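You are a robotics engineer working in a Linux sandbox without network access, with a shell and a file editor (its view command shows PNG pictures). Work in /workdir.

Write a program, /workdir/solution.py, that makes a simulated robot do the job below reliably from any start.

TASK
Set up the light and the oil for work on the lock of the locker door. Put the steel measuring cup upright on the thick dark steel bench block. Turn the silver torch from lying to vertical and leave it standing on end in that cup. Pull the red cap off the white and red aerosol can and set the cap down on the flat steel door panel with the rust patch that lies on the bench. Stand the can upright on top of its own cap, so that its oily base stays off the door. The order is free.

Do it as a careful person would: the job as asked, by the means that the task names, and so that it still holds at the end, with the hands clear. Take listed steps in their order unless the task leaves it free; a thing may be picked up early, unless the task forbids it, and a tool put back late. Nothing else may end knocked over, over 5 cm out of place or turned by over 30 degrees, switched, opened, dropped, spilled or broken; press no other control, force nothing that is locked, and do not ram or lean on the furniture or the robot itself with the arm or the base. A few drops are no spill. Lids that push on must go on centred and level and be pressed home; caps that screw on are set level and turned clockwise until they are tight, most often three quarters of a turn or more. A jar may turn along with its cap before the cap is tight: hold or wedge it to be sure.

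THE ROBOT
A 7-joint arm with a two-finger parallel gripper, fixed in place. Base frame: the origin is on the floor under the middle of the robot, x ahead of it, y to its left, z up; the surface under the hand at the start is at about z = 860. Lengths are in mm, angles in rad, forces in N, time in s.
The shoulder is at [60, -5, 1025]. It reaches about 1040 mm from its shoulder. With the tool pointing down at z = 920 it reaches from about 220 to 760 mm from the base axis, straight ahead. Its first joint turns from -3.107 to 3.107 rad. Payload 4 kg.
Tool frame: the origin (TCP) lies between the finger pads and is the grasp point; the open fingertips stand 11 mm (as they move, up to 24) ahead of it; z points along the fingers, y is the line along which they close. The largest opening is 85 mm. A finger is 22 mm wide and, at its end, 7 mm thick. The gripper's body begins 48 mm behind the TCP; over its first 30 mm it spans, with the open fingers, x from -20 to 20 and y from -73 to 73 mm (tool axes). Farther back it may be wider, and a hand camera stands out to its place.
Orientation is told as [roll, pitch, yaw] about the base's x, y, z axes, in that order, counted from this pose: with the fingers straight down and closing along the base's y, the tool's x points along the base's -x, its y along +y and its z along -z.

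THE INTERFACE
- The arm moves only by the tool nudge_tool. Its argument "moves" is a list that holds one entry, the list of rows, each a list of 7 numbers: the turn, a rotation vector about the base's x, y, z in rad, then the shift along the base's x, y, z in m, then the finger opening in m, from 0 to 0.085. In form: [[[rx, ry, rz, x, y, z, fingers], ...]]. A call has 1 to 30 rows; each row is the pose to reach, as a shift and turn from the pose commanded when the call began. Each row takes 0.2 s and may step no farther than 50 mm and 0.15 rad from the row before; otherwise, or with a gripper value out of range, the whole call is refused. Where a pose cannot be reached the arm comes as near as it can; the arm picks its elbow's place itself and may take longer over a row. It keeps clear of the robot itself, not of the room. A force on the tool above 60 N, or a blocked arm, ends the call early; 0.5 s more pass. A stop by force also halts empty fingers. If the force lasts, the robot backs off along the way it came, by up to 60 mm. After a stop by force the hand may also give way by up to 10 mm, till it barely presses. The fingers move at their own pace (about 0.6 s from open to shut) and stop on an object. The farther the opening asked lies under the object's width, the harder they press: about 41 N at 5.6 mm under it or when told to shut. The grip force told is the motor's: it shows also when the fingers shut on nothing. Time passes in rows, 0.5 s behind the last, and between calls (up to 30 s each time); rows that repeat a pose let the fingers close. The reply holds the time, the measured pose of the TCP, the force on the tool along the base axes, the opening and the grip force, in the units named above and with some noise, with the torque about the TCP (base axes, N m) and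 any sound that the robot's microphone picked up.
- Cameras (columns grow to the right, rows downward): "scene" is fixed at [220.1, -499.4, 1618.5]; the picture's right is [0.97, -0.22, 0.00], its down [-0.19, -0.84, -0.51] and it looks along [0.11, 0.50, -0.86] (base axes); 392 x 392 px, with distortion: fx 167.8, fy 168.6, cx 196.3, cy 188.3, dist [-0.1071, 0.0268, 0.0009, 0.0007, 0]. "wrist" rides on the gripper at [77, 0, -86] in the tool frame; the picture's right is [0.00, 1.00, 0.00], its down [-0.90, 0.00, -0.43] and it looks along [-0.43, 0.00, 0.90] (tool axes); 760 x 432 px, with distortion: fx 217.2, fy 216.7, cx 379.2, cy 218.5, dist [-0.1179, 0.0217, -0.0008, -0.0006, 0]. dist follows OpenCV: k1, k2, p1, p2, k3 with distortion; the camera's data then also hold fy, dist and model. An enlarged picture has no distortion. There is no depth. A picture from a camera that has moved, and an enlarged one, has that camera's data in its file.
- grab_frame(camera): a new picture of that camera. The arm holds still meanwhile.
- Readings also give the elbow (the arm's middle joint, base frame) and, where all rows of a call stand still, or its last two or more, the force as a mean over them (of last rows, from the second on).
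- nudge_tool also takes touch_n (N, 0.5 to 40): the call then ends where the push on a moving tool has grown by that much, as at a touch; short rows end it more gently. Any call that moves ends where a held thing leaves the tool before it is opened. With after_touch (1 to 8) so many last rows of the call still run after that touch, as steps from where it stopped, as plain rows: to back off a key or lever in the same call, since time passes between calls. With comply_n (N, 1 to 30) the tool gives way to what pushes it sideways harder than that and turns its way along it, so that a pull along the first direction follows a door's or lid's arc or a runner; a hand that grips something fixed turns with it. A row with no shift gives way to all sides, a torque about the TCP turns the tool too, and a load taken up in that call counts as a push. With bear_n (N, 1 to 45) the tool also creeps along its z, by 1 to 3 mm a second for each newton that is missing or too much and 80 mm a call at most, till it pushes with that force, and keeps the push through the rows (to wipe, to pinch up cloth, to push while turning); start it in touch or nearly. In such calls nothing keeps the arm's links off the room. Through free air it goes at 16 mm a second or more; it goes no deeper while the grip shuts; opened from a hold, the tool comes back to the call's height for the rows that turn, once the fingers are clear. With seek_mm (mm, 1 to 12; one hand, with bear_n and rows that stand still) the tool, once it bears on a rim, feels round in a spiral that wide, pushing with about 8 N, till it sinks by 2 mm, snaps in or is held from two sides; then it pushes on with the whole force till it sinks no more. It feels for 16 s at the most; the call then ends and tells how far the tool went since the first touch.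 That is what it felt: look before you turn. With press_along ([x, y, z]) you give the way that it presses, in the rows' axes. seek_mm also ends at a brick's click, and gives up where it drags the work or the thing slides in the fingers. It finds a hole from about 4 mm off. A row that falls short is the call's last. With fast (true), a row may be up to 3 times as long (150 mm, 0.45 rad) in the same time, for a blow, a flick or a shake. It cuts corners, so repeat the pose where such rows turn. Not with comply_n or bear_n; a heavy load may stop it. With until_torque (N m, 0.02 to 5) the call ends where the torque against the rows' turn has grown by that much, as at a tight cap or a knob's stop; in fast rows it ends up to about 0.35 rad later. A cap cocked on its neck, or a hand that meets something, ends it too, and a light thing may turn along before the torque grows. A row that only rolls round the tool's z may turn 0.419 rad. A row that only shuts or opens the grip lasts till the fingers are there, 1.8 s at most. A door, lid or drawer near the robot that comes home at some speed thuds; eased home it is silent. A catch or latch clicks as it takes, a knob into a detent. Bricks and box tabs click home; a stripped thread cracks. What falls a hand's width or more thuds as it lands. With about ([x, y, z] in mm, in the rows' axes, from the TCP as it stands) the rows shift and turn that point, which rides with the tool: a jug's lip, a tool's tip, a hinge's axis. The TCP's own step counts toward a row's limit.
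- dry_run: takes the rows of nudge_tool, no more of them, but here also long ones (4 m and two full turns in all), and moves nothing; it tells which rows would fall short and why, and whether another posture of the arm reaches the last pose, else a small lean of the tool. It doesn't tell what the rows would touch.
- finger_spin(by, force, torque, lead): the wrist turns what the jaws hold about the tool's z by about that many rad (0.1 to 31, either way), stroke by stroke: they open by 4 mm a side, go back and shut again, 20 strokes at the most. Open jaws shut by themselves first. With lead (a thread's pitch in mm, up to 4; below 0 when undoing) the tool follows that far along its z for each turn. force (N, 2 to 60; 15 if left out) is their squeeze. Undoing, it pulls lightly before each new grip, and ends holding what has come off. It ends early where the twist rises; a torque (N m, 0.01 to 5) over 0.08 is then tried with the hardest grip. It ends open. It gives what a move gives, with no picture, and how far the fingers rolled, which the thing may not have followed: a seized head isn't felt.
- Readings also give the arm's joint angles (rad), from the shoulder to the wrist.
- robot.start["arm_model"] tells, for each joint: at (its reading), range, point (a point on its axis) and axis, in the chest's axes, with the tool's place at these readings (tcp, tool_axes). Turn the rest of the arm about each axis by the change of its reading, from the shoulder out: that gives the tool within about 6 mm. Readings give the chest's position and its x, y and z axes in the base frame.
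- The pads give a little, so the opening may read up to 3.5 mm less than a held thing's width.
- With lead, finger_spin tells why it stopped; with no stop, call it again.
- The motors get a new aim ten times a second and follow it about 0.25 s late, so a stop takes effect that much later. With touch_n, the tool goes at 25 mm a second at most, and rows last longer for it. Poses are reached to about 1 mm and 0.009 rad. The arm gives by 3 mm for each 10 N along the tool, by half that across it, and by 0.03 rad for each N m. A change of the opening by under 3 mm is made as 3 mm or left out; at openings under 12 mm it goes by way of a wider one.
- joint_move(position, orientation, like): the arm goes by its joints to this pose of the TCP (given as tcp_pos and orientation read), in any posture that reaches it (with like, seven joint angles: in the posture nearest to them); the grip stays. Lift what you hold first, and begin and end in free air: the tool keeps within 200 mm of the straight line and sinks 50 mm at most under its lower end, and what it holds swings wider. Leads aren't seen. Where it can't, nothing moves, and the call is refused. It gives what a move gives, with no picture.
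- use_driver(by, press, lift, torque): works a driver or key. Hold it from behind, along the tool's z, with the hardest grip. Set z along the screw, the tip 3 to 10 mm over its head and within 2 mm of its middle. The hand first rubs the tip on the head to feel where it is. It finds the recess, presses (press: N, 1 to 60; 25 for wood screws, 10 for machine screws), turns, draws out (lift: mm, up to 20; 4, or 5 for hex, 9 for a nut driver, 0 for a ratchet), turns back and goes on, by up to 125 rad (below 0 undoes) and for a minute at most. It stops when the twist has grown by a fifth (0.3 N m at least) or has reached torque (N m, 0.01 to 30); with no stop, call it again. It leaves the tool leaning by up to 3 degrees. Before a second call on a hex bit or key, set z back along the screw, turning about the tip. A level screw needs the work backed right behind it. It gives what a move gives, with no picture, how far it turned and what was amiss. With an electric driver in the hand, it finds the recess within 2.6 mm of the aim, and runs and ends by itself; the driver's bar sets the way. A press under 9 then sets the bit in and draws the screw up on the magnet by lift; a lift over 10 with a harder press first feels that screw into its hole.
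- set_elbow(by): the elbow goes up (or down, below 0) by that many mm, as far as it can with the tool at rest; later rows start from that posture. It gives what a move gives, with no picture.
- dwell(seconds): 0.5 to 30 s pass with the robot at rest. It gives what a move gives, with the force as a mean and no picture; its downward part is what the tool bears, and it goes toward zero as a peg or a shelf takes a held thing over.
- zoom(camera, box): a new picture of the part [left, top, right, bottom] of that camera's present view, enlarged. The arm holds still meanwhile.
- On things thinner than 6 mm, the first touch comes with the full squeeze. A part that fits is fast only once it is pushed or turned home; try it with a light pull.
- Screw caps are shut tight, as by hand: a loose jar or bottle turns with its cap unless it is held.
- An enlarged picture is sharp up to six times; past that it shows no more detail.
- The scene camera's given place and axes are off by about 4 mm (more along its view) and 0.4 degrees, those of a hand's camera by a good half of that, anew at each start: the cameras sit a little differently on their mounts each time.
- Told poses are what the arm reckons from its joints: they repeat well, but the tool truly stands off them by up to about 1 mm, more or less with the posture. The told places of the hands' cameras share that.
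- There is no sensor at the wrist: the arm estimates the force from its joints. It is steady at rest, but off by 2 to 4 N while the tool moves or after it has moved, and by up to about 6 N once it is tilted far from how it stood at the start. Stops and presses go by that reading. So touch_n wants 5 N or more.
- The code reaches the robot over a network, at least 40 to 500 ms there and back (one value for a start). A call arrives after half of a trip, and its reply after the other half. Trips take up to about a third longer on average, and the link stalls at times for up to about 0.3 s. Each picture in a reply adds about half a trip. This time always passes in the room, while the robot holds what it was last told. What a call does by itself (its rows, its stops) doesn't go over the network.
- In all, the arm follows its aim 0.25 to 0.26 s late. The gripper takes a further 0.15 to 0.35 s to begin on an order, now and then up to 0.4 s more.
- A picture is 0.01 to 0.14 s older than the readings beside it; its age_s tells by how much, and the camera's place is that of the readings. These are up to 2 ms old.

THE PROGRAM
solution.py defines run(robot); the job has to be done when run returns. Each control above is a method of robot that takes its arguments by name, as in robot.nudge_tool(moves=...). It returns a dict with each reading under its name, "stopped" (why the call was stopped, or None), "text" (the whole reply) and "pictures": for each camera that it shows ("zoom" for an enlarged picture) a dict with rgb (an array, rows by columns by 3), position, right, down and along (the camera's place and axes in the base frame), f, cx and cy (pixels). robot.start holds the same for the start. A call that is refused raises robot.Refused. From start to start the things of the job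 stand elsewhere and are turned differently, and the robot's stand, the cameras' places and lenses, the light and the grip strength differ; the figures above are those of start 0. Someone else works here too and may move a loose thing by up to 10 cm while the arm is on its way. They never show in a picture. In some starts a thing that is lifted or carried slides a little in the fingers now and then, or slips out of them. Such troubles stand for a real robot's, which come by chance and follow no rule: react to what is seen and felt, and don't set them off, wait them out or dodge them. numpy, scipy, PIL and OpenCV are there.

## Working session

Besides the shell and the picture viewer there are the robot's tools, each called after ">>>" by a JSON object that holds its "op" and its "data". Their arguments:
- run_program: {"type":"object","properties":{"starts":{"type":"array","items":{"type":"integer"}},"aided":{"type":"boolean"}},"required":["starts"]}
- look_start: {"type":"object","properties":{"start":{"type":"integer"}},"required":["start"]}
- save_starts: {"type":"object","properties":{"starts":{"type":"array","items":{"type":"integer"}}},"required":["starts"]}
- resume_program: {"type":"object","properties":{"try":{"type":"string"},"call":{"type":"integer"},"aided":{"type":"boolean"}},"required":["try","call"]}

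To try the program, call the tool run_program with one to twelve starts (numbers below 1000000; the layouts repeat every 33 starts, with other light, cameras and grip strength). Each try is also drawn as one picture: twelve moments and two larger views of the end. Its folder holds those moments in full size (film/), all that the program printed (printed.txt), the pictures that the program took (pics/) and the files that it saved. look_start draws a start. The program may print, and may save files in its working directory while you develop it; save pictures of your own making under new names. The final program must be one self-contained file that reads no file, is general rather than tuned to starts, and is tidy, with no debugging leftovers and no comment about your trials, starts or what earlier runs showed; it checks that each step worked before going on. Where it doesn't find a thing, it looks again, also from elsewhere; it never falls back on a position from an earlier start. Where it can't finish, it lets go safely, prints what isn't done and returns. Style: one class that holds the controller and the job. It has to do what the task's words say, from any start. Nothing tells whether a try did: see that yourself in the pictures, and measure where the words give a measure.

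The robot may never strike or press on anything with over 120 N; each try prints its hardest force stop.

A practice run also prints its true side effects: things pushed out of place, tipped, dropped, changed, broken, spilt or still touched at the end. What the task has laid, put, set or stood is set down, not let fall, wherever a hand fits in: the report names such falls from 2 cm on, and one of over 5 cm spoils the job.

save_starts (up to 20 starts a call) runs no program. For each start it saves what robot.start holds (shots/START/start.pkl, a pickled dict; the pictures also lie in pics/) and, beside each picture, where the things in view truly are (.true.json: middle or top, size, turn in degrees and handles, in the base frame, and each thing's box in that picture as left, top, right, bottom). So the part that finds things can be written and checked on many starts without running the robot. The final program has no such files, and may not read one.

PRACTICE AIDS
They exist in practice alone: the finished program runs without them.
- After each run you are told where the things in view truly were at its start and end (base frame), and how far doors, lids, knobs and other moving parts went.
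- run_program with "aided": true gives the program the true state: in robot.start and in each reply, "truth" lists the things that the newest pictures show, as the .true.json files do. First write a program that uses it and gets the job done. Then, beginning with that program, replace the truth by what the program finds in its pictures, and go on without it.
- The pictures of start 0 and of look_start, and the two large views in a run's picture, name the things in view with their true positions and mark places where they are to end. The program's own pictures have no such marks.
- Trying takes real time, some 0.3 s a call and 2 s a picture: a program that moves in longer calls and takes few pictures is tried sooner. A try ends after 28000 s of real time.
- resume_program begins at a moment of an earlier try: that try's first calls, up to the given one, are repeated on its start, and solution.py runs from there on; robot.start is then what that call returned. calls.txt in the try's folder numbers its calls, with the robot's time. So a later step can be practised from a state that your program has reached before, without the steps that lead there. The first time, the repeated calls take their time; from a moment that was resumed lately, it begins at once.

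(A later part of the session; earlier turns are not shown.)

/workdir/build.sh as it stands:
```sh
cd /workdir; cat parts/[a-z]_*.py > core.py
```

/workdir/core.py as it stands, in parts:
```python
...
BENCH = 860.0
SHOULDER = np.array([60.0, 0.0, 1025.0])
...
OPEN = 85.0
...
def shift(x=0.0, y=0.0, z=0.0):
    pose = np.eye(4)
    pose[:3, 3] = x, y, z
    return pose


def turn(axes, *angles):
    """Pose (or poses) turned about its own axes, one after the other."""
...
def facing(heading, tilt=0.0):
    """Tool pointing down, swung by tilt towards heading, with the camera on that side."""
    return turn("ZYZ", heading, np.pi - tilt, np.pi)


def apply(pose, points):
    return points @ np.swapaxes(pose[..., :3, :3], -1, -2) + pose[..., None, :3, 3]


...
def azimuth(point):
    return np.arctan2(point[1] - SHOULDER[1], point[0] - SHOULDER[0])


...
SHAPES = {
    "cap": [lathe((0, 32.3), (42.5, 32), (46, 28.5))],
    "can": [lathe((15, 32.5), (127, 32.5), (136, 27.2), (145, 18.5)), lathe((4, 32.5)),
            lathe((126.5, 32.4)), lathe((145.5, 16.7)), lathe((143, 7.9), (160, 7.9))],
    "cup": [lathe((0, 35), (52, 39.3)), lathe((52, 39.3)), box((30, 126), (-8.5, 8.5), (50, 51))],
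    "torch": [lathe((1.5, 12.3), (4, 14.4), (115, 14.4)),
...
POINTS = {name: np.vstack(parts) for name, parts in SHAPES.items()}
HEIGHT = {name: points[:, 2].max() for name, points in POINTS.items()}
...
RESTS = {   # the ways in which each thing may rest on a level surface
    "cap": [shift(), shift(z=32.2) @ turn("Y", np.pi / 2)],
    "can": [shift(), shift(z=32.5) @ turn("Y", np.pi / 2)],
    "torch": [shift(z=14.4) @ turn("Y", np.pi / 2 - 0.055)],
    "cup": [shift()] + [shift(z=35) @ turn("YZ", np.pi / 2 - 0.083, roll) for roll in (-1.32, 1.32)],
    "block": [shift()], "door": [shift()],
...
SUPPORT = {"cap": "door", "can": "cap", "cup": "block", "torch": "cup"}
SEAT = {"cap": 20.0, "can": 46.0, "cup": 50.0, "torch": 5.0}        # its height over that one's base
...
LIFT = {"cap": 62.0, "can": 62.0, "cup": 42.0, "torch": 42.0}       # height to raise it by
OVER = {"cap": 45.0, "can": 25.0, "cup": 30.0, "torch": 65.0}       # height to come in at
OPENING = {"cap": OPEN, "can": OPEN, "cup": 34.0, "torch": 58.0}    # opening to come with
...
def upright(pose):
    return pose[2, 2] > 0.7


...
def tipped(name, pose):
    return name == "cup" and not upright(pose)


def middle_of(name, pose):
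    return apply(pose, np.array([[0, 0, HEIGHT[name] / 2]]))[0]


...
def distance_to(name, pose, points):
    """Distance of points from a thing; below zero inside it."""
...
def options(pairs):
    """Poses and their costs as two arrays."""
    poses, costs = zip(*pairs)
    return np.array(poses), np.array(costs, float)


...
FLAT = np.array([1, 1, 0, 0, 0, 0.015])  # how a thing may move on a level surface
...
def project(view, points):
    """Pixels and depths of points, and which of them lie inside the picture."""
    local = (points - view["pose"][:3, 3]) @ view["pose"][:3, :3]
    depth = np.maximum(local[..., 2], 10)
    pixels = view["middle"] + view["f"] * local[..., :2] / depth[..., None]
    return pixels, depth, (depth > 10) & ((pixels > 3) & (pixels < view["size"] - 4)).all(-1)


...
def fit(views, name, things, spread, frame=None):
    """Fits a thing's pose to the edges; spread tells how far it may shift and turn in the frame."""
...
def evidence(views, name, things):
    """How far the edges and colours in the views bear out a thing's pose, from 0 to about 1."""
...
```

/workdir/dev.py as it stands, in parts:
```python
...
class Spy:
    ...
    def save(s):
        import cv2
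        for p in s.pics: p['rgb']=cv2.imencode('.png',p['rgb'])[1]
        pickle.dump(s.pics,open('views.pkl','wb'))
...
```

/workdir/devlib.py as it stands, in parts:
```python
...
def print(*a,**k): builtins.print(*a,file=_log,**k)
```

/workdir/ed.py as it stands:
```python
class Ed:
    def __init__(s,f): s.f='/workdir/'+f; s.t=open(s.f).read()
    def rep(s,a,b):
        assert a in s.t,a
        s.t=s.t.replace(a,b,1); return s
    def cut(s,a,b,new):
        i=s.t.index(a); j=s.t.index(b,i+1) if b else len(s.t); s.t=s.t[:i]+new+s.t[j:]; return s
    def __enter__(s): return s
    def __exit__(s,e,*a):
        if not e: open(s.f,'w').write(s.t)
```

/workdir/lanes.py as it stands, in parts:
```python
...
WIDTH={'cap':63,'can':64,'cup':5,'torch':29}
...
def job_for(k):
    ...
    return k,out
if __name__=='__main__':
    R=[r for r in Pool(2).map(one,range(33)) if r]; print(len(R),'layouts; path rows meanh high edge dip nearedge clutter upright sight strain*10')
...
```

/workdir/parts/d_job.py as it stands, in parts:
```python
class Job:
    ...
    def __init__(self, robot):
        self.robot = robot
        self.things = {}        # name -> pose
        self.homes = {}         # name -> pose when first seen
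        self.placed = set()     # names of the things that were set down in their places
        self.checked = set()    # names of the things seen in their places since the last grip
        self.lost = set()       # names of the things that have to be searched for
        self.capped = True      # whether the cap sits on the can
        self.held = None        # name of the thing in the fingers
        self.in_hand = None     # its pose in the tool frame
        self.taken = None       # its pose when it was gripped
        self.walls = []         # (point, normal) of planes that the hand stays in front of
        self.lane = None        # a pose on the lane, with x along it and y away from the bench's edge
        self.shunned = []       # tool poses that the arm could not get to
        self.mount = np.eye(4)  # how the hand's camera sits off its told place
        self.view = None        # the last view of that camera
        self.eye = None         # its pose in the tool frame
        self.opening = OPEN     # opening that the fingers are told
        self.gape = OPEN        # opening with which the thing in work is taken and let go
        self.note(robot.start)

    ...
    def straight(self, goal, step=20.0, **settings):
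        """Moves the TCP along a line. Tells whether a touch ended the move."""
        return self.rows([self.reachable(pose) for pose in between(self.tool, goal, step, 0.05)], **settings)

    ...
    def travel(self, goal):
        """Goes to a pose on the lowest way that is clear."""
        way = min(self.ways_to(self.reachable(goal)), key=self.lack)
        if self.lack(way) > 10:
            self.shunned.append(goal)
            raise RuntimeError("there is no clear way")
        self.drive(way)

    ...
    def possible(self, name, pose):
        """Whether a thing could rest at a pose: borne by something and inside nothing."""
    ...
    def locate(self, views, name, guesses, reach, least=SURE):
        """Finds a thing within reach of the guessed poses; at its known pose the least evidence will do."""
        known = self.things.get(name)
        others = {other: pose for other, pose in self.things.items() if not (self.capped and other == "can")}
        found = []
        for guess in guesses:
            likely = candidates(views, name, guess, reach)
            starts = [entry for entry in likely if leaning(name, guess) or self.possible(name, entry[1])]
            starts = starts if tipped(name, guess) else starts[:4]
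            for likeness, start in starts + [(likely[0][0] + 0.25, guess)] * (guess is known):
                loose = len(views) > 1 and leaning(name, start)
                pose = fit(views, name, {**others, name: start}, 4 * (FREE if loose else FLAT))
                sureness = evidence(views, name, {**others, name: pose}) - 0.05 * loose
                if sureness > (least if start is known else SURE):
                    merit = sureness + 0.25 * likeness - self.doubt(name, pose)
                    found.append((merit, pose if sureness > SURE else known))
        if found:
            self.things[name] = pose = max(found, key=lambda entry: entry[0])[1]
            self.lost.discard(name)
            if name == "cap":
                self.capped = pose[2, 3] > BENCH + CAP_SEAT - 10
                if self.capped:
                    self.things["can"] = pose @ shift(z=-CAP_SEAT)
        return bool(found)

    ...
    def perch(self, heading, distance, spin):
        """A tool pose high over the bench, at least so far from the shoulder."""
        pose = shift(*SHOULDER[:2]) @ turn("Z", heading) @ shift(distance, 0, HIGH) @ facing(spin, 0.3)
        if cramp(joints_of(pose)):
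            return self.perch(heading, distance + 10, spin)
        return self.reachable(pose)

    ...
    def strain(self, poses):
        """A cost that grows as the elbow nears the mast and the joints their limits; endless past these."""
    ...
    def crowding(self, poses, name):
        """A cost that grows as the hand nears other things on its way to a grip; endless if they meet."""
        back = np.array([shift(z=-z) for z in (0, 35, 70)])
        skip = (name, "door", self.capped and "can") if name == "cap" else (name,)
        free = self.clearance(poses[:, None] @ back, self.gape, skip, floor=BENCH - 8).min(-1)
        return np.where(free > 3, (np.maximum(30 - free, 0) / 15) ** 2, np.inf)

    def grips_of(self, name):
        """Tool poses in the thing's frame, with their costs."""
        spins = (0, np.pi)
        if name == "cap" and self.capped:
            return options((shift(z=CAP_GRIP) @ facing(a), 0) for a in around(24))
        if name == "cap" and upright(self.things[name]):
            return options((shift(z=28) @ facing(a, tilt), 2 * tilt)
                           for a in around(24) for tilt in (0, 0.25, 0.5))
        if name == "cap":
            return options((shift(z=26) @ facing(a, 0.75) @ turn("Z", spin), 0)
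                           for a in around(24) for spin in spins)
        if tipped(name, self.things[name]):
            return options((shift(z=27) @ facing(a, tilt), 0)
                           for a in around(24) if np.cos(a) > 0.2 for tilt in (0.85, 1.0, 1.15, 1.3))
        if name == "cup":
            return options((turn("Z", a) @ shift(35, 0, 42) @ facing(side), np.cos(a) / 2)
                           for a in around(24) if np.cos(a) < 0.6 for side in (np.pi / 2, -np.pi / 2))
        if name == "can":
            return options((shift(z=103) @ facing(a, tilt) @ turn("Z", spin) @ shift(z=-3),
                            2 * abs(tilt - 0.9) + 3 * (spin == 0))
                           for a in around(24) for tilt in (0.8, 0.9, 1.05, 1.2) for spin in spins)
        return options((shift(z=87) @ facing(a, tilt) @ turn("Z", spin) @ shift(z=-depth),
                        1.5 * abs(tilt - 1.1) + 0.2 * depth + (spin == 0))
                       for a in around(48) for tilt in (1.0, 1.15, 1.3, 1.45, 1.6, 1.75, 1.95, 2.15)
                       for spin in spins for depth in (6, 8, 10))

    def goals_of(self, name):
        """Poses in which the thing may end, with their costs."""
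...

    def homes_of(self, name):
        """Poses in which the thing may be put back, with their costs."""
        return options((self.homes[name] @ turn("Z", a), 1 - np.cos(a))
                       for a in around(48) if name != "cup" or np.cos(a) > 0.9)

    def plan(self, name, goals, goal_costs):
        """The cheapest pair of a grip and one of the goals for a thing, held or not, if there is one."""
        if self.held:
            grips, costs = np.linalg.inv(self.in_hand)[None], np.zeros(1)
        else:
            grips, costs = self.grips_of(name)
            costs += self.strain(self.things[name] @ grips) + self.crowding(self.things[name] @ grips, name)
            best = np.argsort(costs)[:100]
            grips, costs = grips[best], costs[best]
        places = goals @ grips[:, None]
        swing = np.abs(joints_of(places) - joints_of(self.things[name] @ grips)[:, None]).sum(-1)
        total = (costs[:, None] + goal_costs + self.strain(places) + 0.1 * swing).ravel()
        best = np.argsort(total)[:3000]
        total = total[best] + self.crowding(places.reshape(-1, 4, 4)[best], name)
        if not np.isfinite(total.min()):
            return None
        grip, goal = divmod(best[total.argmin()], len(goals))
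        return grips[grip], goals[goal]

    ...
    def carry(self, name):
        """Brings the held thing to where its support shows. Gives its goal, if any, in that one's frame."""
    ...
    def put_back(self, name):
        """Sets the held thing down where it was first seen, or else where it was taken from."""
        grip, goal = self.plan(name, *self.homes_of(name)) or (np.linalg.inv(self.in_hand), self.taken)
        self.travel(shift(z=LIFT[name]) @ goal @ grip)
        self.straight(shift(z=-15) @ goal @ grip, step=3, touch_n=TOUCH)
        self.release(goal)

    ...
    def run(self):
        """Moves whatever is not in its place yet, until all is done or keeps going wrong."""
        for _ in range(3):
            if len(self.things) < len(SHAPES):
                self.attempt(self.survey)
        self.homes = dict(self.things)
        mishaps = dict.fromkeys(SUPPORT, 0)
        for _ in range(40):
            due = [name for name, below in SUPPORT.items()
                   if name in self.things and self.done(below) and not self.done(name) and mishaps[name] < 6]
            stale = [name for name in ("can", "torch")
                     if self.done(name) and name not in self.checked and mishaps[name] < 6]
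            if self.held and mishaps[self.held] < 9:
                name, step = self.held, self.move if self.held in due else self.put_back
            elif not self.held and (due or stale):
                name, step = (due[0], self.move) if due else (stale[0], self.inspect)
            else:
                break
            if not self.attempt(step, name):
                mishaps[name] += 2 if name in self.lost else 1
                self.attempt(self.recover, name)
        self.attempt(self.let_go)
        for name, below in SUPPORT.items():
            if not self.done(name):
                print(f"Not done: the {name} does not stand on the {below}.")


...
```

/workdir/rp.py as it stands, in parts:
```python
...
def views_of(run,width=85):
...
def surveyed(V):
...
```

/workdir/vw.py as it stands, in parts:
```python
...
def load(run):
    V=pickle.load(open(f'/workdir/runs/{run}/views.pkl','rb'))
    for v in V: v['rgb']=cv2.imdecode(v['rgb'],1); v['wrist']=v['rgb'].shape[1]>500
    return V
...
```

View /tmp/e48.png

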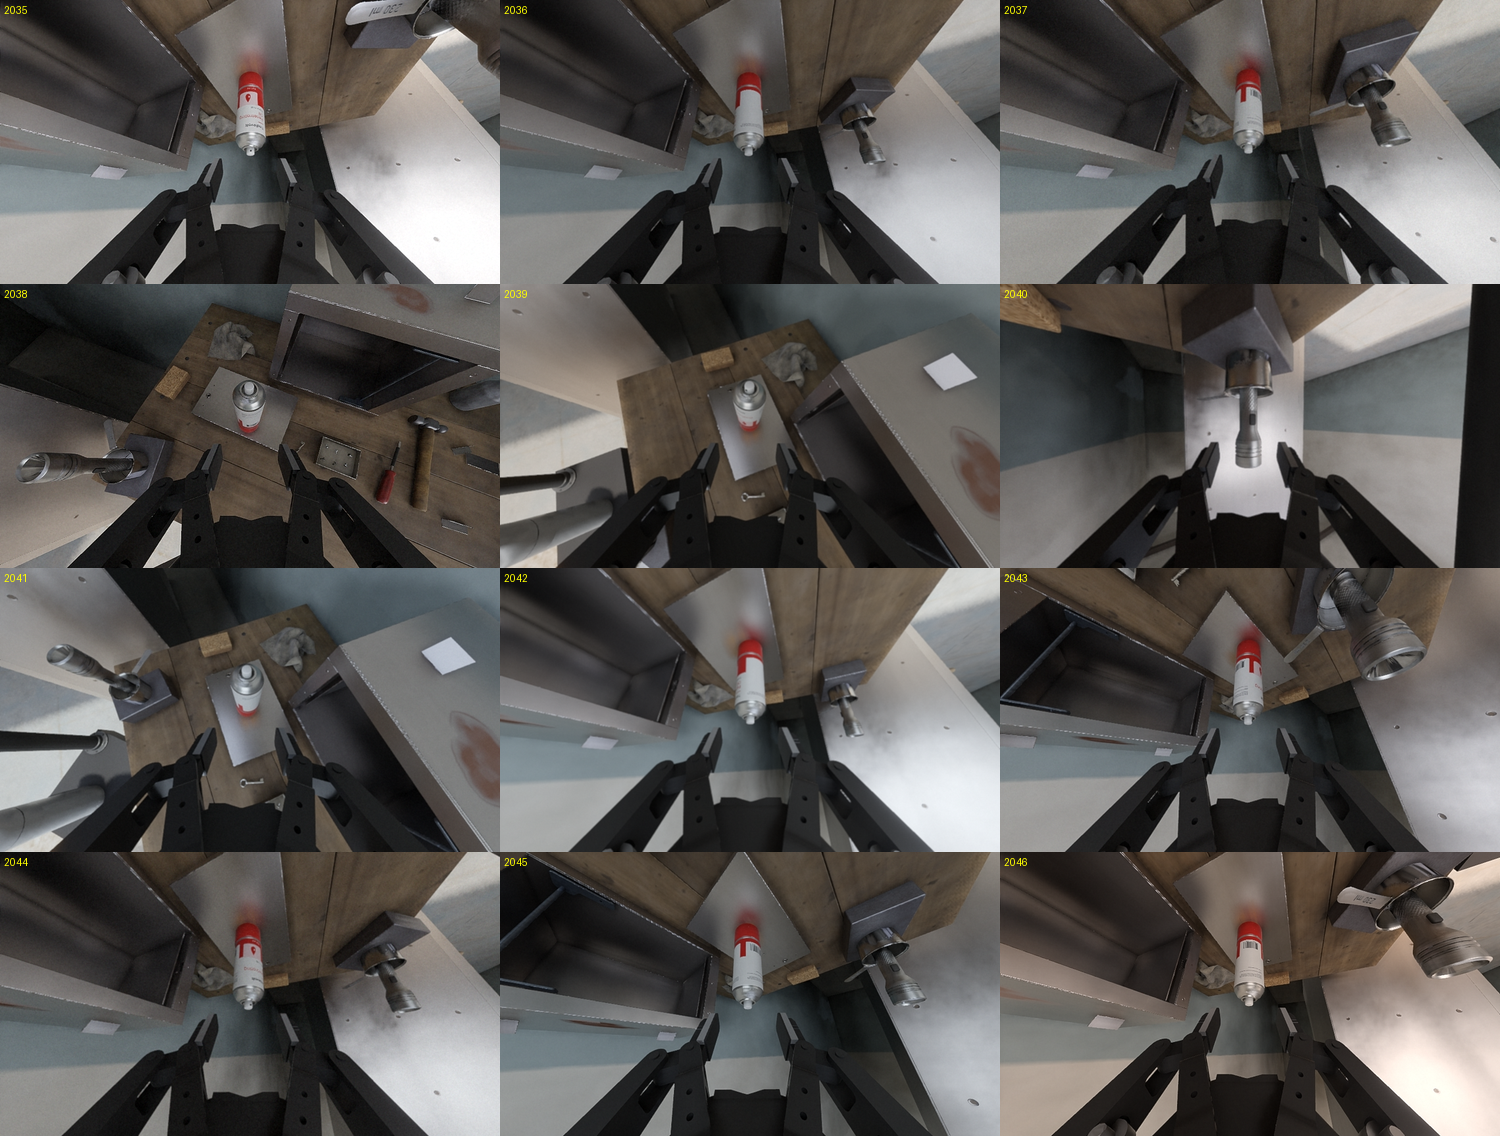

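```bash
cd /workdir && cat > /tmp/t32.py <<'EOF'
import sys; sys.path.insert(0,'/workdir')
from rp import *
V=views_of('048_start2040'); job,views=surveyed(V); job.capped=False; job.lost.add('cap')
below=shift(410,590,BENCH); job.things['cap']=below
g=[below@shift(z=h)@r for h in (0,50,20) for r in RESTS['cap']]
vs=[V[k] for k in (45,48,50)]
print(job.locate(vs,'cap',g,350)); P=job.things['cap']; print(P.round(2),middle_of('cap',P).round(),evidence(vs,'cap',job.things))
Q=P@shift(z=46)@turn('X',np.pi); Q=fit(vs,'cap',{**job.things,'cap':Q},4*FLAT); print('flipped',evidence(vs,'cap',{**job.things,'cap':Q}))
grips,c=job.grips_of('cap'); print(np.isfinite(job.strain(P@grips)).sum(),np.isfinite(job.crowding(P@grips,'cap')).sum())
row=[]
for k in (45,48,50):
    v=V[k]; c,d,_=project(v,middle_of('cap',P)[None]); c=c[0]; s=170/(v['f']*110/d[0])
    im=cv2.warpAffine(v['rgb'],np.array([[s,0,170-s*c[0]],[0,s,170-s*c[1]]]),(340,340),flags=cv2.INTER_CUBIC)
    a,b=((project(v,apply(P,np.array([[0,0,0],[0,0,80.]])))[0]-c)*s+170).round().astype(int); cv2.arrowedLine(im,tuple(a),tuple(b),(0,255,0),1); row.append(im)
Image.fromarray(np.hstack(row)).save('/tmp/a.png')
EOF
python3 /tmp/t32.py
```

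```text
True
[[-0.0000e+00 -6.4000e-01 -7.7000e-01  4.0606e+02]
 [ 0.0000e+00 -7.7000e-01  6.4000e-01  5.7738e+02]
 [-1.0000e+00  0.0000e+00  0.0000e+00  9.1220e+02]
 [ 0.0000e+00  0.0000e+00  0.0000e+00  1.0000e+00]] [388. 592. 912.] 0.887705138738203
flipped 0.8644111856556324
17 0
```

View /tmp/a.png

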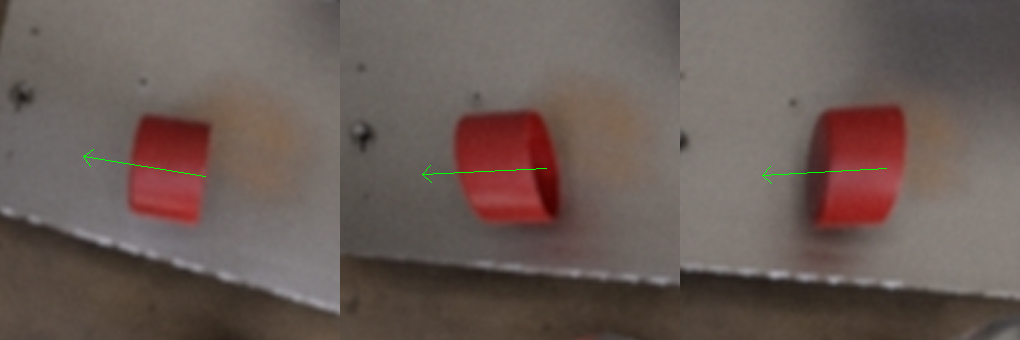

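```bash
cd /workdir && cat > cover.py <<'EOF'
# offline: for things that have slipped somewhere along their way, is there a plan, and does it go through?
import lanes
from lanes import *
from collections import Counter
def rest_at(job,n,xy,rest,yaw):
    for h in (50,20,0):
        P=shift(*xy,BENCH+h)@turn('Z',yaw)@rest; P=shift(*(xy-middle_of(n,P)[:2]))@P
        if job.possible(n,P): return P
def attempt(job,n):
    T=job.things; job.shunned=[]
    job.held=None; job.tool=job.perch(azimuth(T[n][:3,3]),450,0); job.track=[]; job.tools=[]
    for stage in range(3):
        job.opening=job.gape=OPEN if tipped(n,T[n]) else OPENING[n]; job.reply['width']=job.opening; job.held=None
        plan=job.plan(n,*job.goals_of(n)) or job.plan(n,*job.homes_of(n))
        if not plan: return 'nogrip%d'%stage
        grip=plan[0]
        try:
            job.travel(T[n]@grip@shift(z=-100))
            job.tool=T[n]@grip; job.held=n; job.taken=T[n]; job.in_hand=np.linalg.inv(grip); job.reply['width']=75 if tipped(n,T[n]) else WIDTH[n]
            job.straight(shift(z=LIFT[n])@job.tool); g=job.carry(n)
            if g is not None: job.travel(shift(z=OVER[n])@T[SUPPORT[n]]@g@grip); return 'ok%d'%stage
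            job.put_back(n)
        except RuntimeError as e: return str(e)[-9:]+str(stage)+('h' if job.held else '')
    return 'loop'
def one(k):
    r=lanes.one(k)[1]; rng=np.random.default_rng(k); out=[]
    for n in os.environ.get('WHO','cap can cup torch').split():
        for i in range(int(os.environ.get('M',4))):
            job=job_for(k); job.k=-1; T=job.things; job.capped=False
            for m in list(SUPPORT)[:list(SUPPORT).index(n)]: T[m]=r['T'][m]; job.placed.add(m)
            track=r[n+'t'][0]; P=None; j=(i%4>0)*rng.integers(1,len(RESTS[n])) if n!='torch' else 0
            while P is None:
                xy=track[rng.integers(len(track))][:2]+rng.normal(size=2)*(60 if j else 35)
                y=(np.linalg.inv(job.lane)@(*xy,0,1))[1]
                if -160<y<330: P=rest_at(job,n,xy,RESTS[n][j],rng.uniform(0,7))
            T[n]=P; T0=dict(T); out.append((n,min(j,1),attempt(job,n),k,T0))
    return out
if __name__=='__main__':
    R=sum(Pool(2).map(one,range(33),1),[]); pickle.dump(R,open('/tmp/cover.pkl','wb'))
    for key in sorted({r[:2] for r in R}): print(key,dict(Counter(r[2] for r in R if r[:2]==key)))
EOF
time timeout 570 python3 cover.py core
```

```text
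('can', np.int64(0)) {'ok0': 33}
('can', np.int64(1)) {'ok0': 81, 'nogrip0': 18}
('cap', np.int64(0)) {'ok0': 27, 'nogrip0': 6}
('cap', np.int64(1)) {'ok0': 25, 'nogrip0': 58, 'ok1': 16}
('cup', np.int64(0)) {'ok0': 32, 'clear way0h': 1}
('cup', np.int64(1)) {'ok0': 95, 'nogrip0': 3, 'clear way0': 1}
('torch', 0) {'ok0': 127, 'nogrip0': 5}
real	6m5.976s
user	11m25.639s
sys	0m19.236s
```

```bash
cd /workdir && cp /tmp/cover.pkl cover0.pkl && cat > /tmp/e5.py <<'EOF'
import sys; sys.path.insert(0,'/workdir')
from ed import Ed
with Ed('parts/d_job.py') as e:
    e.cut('''        if name == "cap" and upright(self.things[name]):
            return options((shift(z=28)''','''        if tipped(name, self.things[name]):
            return options((shift(z=27)''','''        if name == "cap":
            return options((shift(z=28) @ facing(a, tilt) @ turn("Z", spin), 2 * tilt ** 2)
                           for a in around(24) for tilt in (0, 0.25, 0.5, 0.75, 1.0, 1.3, 1.6, 1.9, 2.2)
                           for spin in spins)
''')
    e.rep('''                            2 * abs(tilt - 0.9) + 3 * (spin == 0))
                           for a in around(24) for tilt in (0.8, 0.9, 1.05, 1.2) for spin in spins)
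''','''                            2 * abs(tilt - 0.9) + 3 * (spin == 0) + 6 * (tilt > 1.4))
                           for a in around(24) for tilt in (0.8, 0.9, 1.05, 1.2, 1.35, 1.6, 1.9, 2.2)
                           for spin in spins)
''')
    e.cut('''    def homes_of(self, name):''','''    def plan(self, name, goals, goal_costs):''','''    def grips_at(self, name, pose):
        """The grips that can be made on a thing at a pose, with what each costs there."""
        grips, costs = self.grips_of(name)
        picks = pose @ grips
        costs += self.strain(picks) + 8 * np.abs(picks[:, 2, 1]) * (name == "cap")
        costs[costs < np.inf] += self.crowding(picks[costs < np.inf], name)
        return grips[costs < np.inf], costs[costs < np.inf]

    def homes_of(self, name):
        """Poses in which the thing may be put back, with their costs. What lies may be laid the handier way."""
        homes = [(self.homes[name], 0)]
        if name in ("cap", "can") and not upright(self.things[name]):
            for a in around(8):
                pose = self.homes[name] @ turn("Z", a) @ RESTS[name][1] @ shift(z=-HEIGHT[name] / 2)
                points = apply(shift(z=12) @ pose, POINTS[name])
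                if all(distance_to(other, where, points).min() > 10
                       for other, where in self.things.items() if other != name):
                    homes.append((pose, 4 + self.grips_at(name, pose)[1].min(initial=np.inf)))
        return options((pose @ turn("Z", a), cost + (1 - np.cos(a)) * (name == "torch"))
                       for pose, cost in homes for a in around(48) if name != "cup" or np.cos(a) > 0.9)

''')
    e.rep('''            grips, costs = self.grips_of(name)
            costs += self.strain(self.things[name] @ grips) + self.crowding(self.things[name] @ grips, name)
''','''            grips, costs = self.grips_at(name, self.things[name])
''')
    e.rep('''        if not np.isfinite(total.min()):''','''        if not np.isfinite(total).any():''')
    e.rep('''        self.homes = dict(self.things)
''','''        self.homes = dict(self.things)
        if "door" in self.things:
            self.homes["cap"] = self.things["door"] @ shift(z=SEAT["cap"])
''')
    e.rep('''# name -> pose when first seen''','''# name -> pose in which it may be put back, to be gripped anew''')
    e.rep('''Sets the held thing down where it was first seen, or else''','''Sets the held thing down at its home, or else''')
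EOF
python3 /tmp/e5.py && sh build.sh && awk 'length>112 {print FILENAME": "FNR": "length}' core.py
cat > cover2.py <<'EOF'
# offline: the saved landings again
from cover import *
def redo(r):
    n,j,old,k,T=r; job=job_for(k); job.k=-1; job.capped=False; job.homes['cap']=T['door']@shift(z=20)
    if hasattr(job,'settle_homes'): job.settle_homes()
    job.things.update(T); job.placed=set(list(SUPPORT)[:list(SUPPORT).index(n)])
    return n,int(j),attempt(job,n),k,T,old
if __name__=='__main__':
    R=[r[:5] for r in pickle.load(open(os.environ.get('F','cover0.pkl'),'rb')) if eval(os.environ.get('IF',"r[2]!='ok0'"))]
    R=Pool(2).map(redo,R,1); pickle.dump(R,open('/tmp/cover.pkl','wb'))
    for key in sorted({r[:2] for r in R}): print(key,dict(Counter(r[2] for r in R if r[:2]==key)))
    import cv2
    B=[r for r in R if not r[2].startswith('ok')][:30]; M=np.full(((len(B)+4)//5*200+1,5*300,3),255,np.uint8)
    for i,(n,j,res,k,T,old) in enumerate(B):
        job=job_for(k); L=np.linalg.inv(job.lane); O=np.array([i%5*300+110,i//5*200+130]); P=lambda p:(O+apply(L,p)[:,:2]*(0.33,-0.33)).astype(np.int32)
        cv2.putText(M,'%d %d %s %s'%(i,k,n,res),tuple(O+(-105,-112)),0,0.45,(0,0,0)); cv2.circle(M,tuple(np.minimum(P(SHOULDER[None])[0],O+(999,66))),3,(0,0,0),-1); cv2.line(M,tuple(O+(-104,56)),tuple(O+(180,56)),(0,0,0))
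        for m in T:
            for part in SHAPES[m]: cv2.polylines(M,[cv2.convexHull(P(apply(T[m],part)))],True,(0,0,255) if m==n else (120,120,120))
    cv2.imwrite('/tmp/a.png',M)
EOF
time timeout 570 python3 cover2.py core
```

```text
('can', 1) {'ok0': 4, 'nogrip0': 13, 'ok1': 1}
('cap', 0) {'ok0': 4, 'nogrip0': 2}
('cap', 1) {'ok0': 30, 'nogrip0': 9, 'ok1': 35}
('cup', 0) {'clear way0h': 1}
('cup', 1) {'nogrip0': 3, 'clear way0': 1}
('torch', 0) {'nogrip0': 5}
real	1m25.452s
user	2m38.885s
sys	0m8.436s
```

View /tmp/a.png

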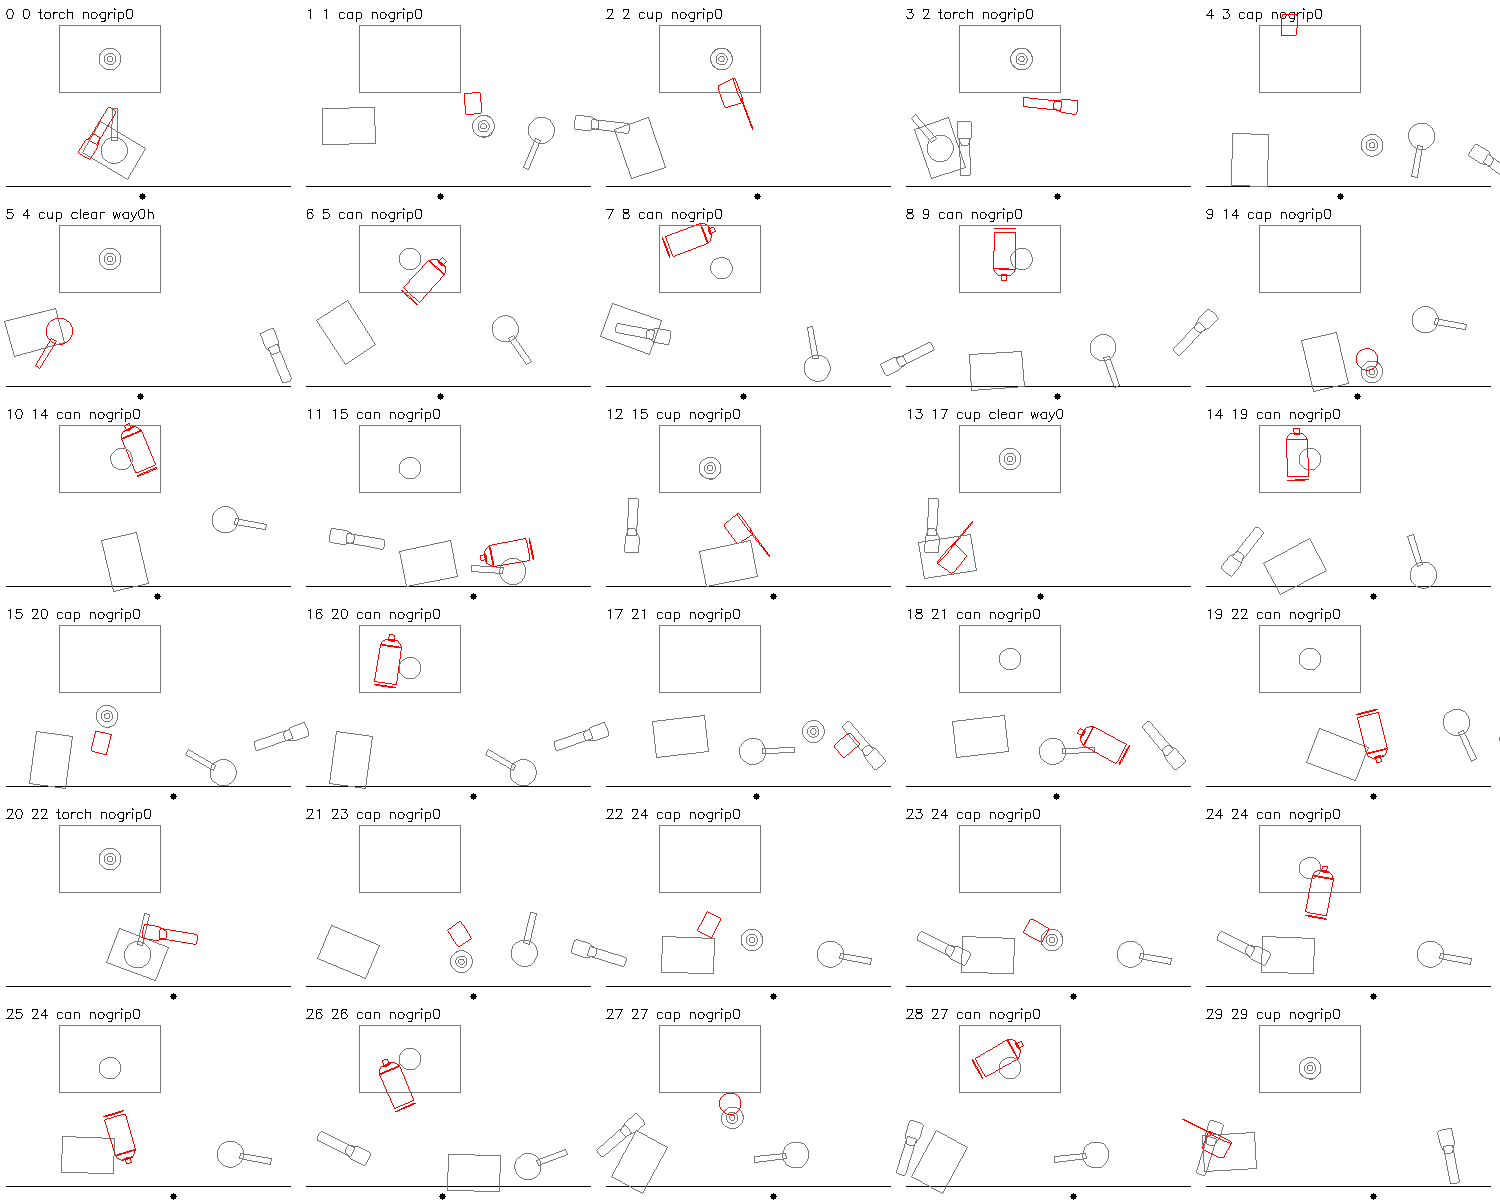

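```bash
cd /workdir && ls && cmp solution.py core_048.py && echo same && wc -l core.py core_048.py && awk 'length>112' core.py | head && diff core_048.py core.py
```

```text
__pycache__
build.sh
cal.py
camtrack.py
canv.py
capt.py
capt2.py
core.py
core_026.py
core_031.py
core_034.py
core_039.py
core_042.py
core_044.py
core_045.py
core_048.py
cover.py
cover0.pkl
cover2.py
cp.py
cq.py
ct.py
dbg.py
dev.py
devlib.py
devsol.py
ed.py
ends.py
ev.sh
f2.py
fake.py
ht.py
ht2.sh
lanes.py
lanes2.py
lanes3.py
lg.sh
log.txt
lt.py
mont.py
mounts.pkl
ov.py
parts
parts_034
parts_old
pics
prof.py
prysum.py
pv.py
res.py
rp.py
rp10.py
rp11.py
rp12.py
rp13.py
rp14.py
rp15.py
rp2.py
rp3.py
rp4.py
rp5.py
rp6.py
rp7.py
rp8.py
rp9.py
runs
see.sh
shortsol.py
shots
sm.py
solution.py
st.py
st1009.pkl
start0
t1.py
tab.py
tipplan.py
tipsol.py
tipway.py
tv.py
v
vw.py
wsum.py
same
  1279 core.py
  1263 core_048.py
  2542 total
536c536
<         self.homes = {}         # name -> pose when first seen
---
>         self.homes = {}         # name -> pose in which it may be put back, to be gripped anew
922,924d921
<         if name == "cap" and upright(self.things[name]):
<             return options((shift(z=28) @ facing(a, tilt), 2 * tilt)
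<                            for a in around(24) for tilt in (0, 0.25, 0.5))
926,927c923,925
<             return options((shift(z=26) @ facing(a, 0.75) @ turn("Z", spin), 0)
<                            for a in around(24) for spin in spins)
---
>             return options((shift(z=28) @ facing(a, tilt) @ turn("Z", spin), 2 * tilt ** 2)
>                            for a in around(24) for tilt in (0, 0.25, 0.5, 0.75, 1.0, 1.3, 1.6, 1.9, 2.2)
>                            for spin in spins)
936,937c934,936
<                             2 * abs(tilt - 0.9) + 3 * (spin == 0))
<                            for a in around(24) for tilt in (0.8, 0.9, 1.05, 1.2) for spin in spins)
---
>                             2 * abs(tilt - 0.9) + 3 * (spin == 0) + 6 * (tilt > 1.4))
>                            for a in around(24) for tilt in (0.8, 0.9, 1.05, 1.2, 1.35, 1.6, 1.9, 2.2)
>                            for spin in spins)
955a955,962
>     def grips_at(self, name, pose):
>         """The grips that can be made on a thing at a pose, with what each costs there."""
>         grips, costs = self.grips_of(name)
>         picks = pose @ grips
>         costs += self.strain(picks) + 8 * np.abs(picks[:, 2, 1]) * (name == "cap")
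>         costs[costs < np.inf] += self.crowding(picks[costs < np.inf], name)
>         return grips[costs < np.inf], costs[costs < np.inf]
> 
957,959c964,974
<         """Poses in which the thing may be put back, with their costs."""
<         return options((self.homes[name] @ turn("Z", a), 1 - np.cos(a))
<                        for a in around(48) if name != "cup" or np.cos(a) > 0.9)
---
>         """Poses in which the thing may be put back, with their costs. What lies may be laid the handier way."""
>         homes = [(self.homes[name], 0)]
>         if name in ("cap", "can") and not upright(self.things[name]):
>             for a in around(8):
>                 pose = self.homes[name] @ turn("Z", a) @ RESTS[name][1] @ shift(z=-HEIGHT[name] / 2)
>                 points = apply(shift(z=12) @ pose, POINTS[name])
>                 if all(distance_to(other, where, points).min() > 10
>                        for other, where in self.things.items() if other != name):
>                     homes.append((pose, 4 + self.grips_at(name, pose)[1].min(initial=np.inf)))
>         return options((pose @ turn("Z", a), cost + (1 - np.cos(a)) * (name == "torch"))
>                        for pose, cost in homes for a in around(48) if name != "cup" or np.cos(a) > 0.9)
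966,967c981
<             grips, costs = self.grips_of(name)
<             costs += self.strain(self.things[name] @ grips) + self.crowding(self.things[name] @ grips, name)
---
>             grips, costs = self.grips_at(name, self.things[name])
975c989
<         if not np.isfinite(total.min()):
---
>         if not np.isfinite(total).any():
1149c1163
<         """Sets the held thing down where it was first seen, or else where it was taken from."""
---
>         """Sets the held thing down at its home, or else where it was taken from."""
1240a1255,1256
>         if "door" in self.things:
>             self.homes["cap"] = self.things["door"] @ shift(z=SEAT["cap"])
```

```bash
cd /workdir && cat build.sh && time timeout 550 python3 lanes.py core 2>&1 | tail -40
```

```text
cd /workdir; cat parts/[a-z]_*.py > core.py
33 layouts; path rows meanh high edge dip nearedge clutter upright sight strain*10
cap mean [388, 23, 137, 341, 136, 0, 31, 242, 0, 78, 7] min [272, 18, 114, 246, 36, 0, 0, 161, 0, 62, 0] max [485, 30, 155, 435, 237, 0, 125, 320, 0, 100, 14]
can mean [336, 22, 79, 268, 136, 0, 32, 187, 0, 83, 4] min [196, 17, 76, 149, 36, 0, 0, 119, 0, 76, 3] max [451, 32, 85, 377, 237, 0, 125, 256, 0, 100, 5]
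cup mean [535, 38, 60, 189, 78, -2, 116, 2, 0, 73, 2] min [265, 20, 52, 118, 20, -35, 0, 0, 0, 62, 1] max [733, 60, 130, 596, 163, 0, 327, 78, 0, 100, 6]
torch mean [893, 55, 73, 316, 89, -3, 89, 0, 289, 80, 8] min [548, 45, 54, 171, 41, -49, 0, 0, 173, 57, 3] max [1235, 72, 114, 592, 140, 0, 309, 0, 386, 100, 18]
odd [(0, 'torch', [981, 50, 110, 576, 80, 0, 309, 0, 386, 71, 9]), (1, 'torch', [1046, 55, 87, 483, 134, -49, 0, 0, 270, 71, 7]), (4, 'torch', [1127, 59, 114, 592, 90, 0, 134, 0, 329, 71, 13]), (6, 'cup', [733, 60, 130, 596, 85, 0, 48, 0, 0, 62, 2]), (8, 'torch', [1235, 63, 109, 590, 85, 0, 168, 0, 317, 71, 4]), (12, 'torch', [1155, 61, 100, 528, 137, 0, 0, 0, 316, 71, 4]), (32, 'torch', [1043, 58, 109, 546, 126, 0, 0, 0, 309, 71, 4])]
real	1m3.983s
user	1m52.605s
sys	0m3.593s
```

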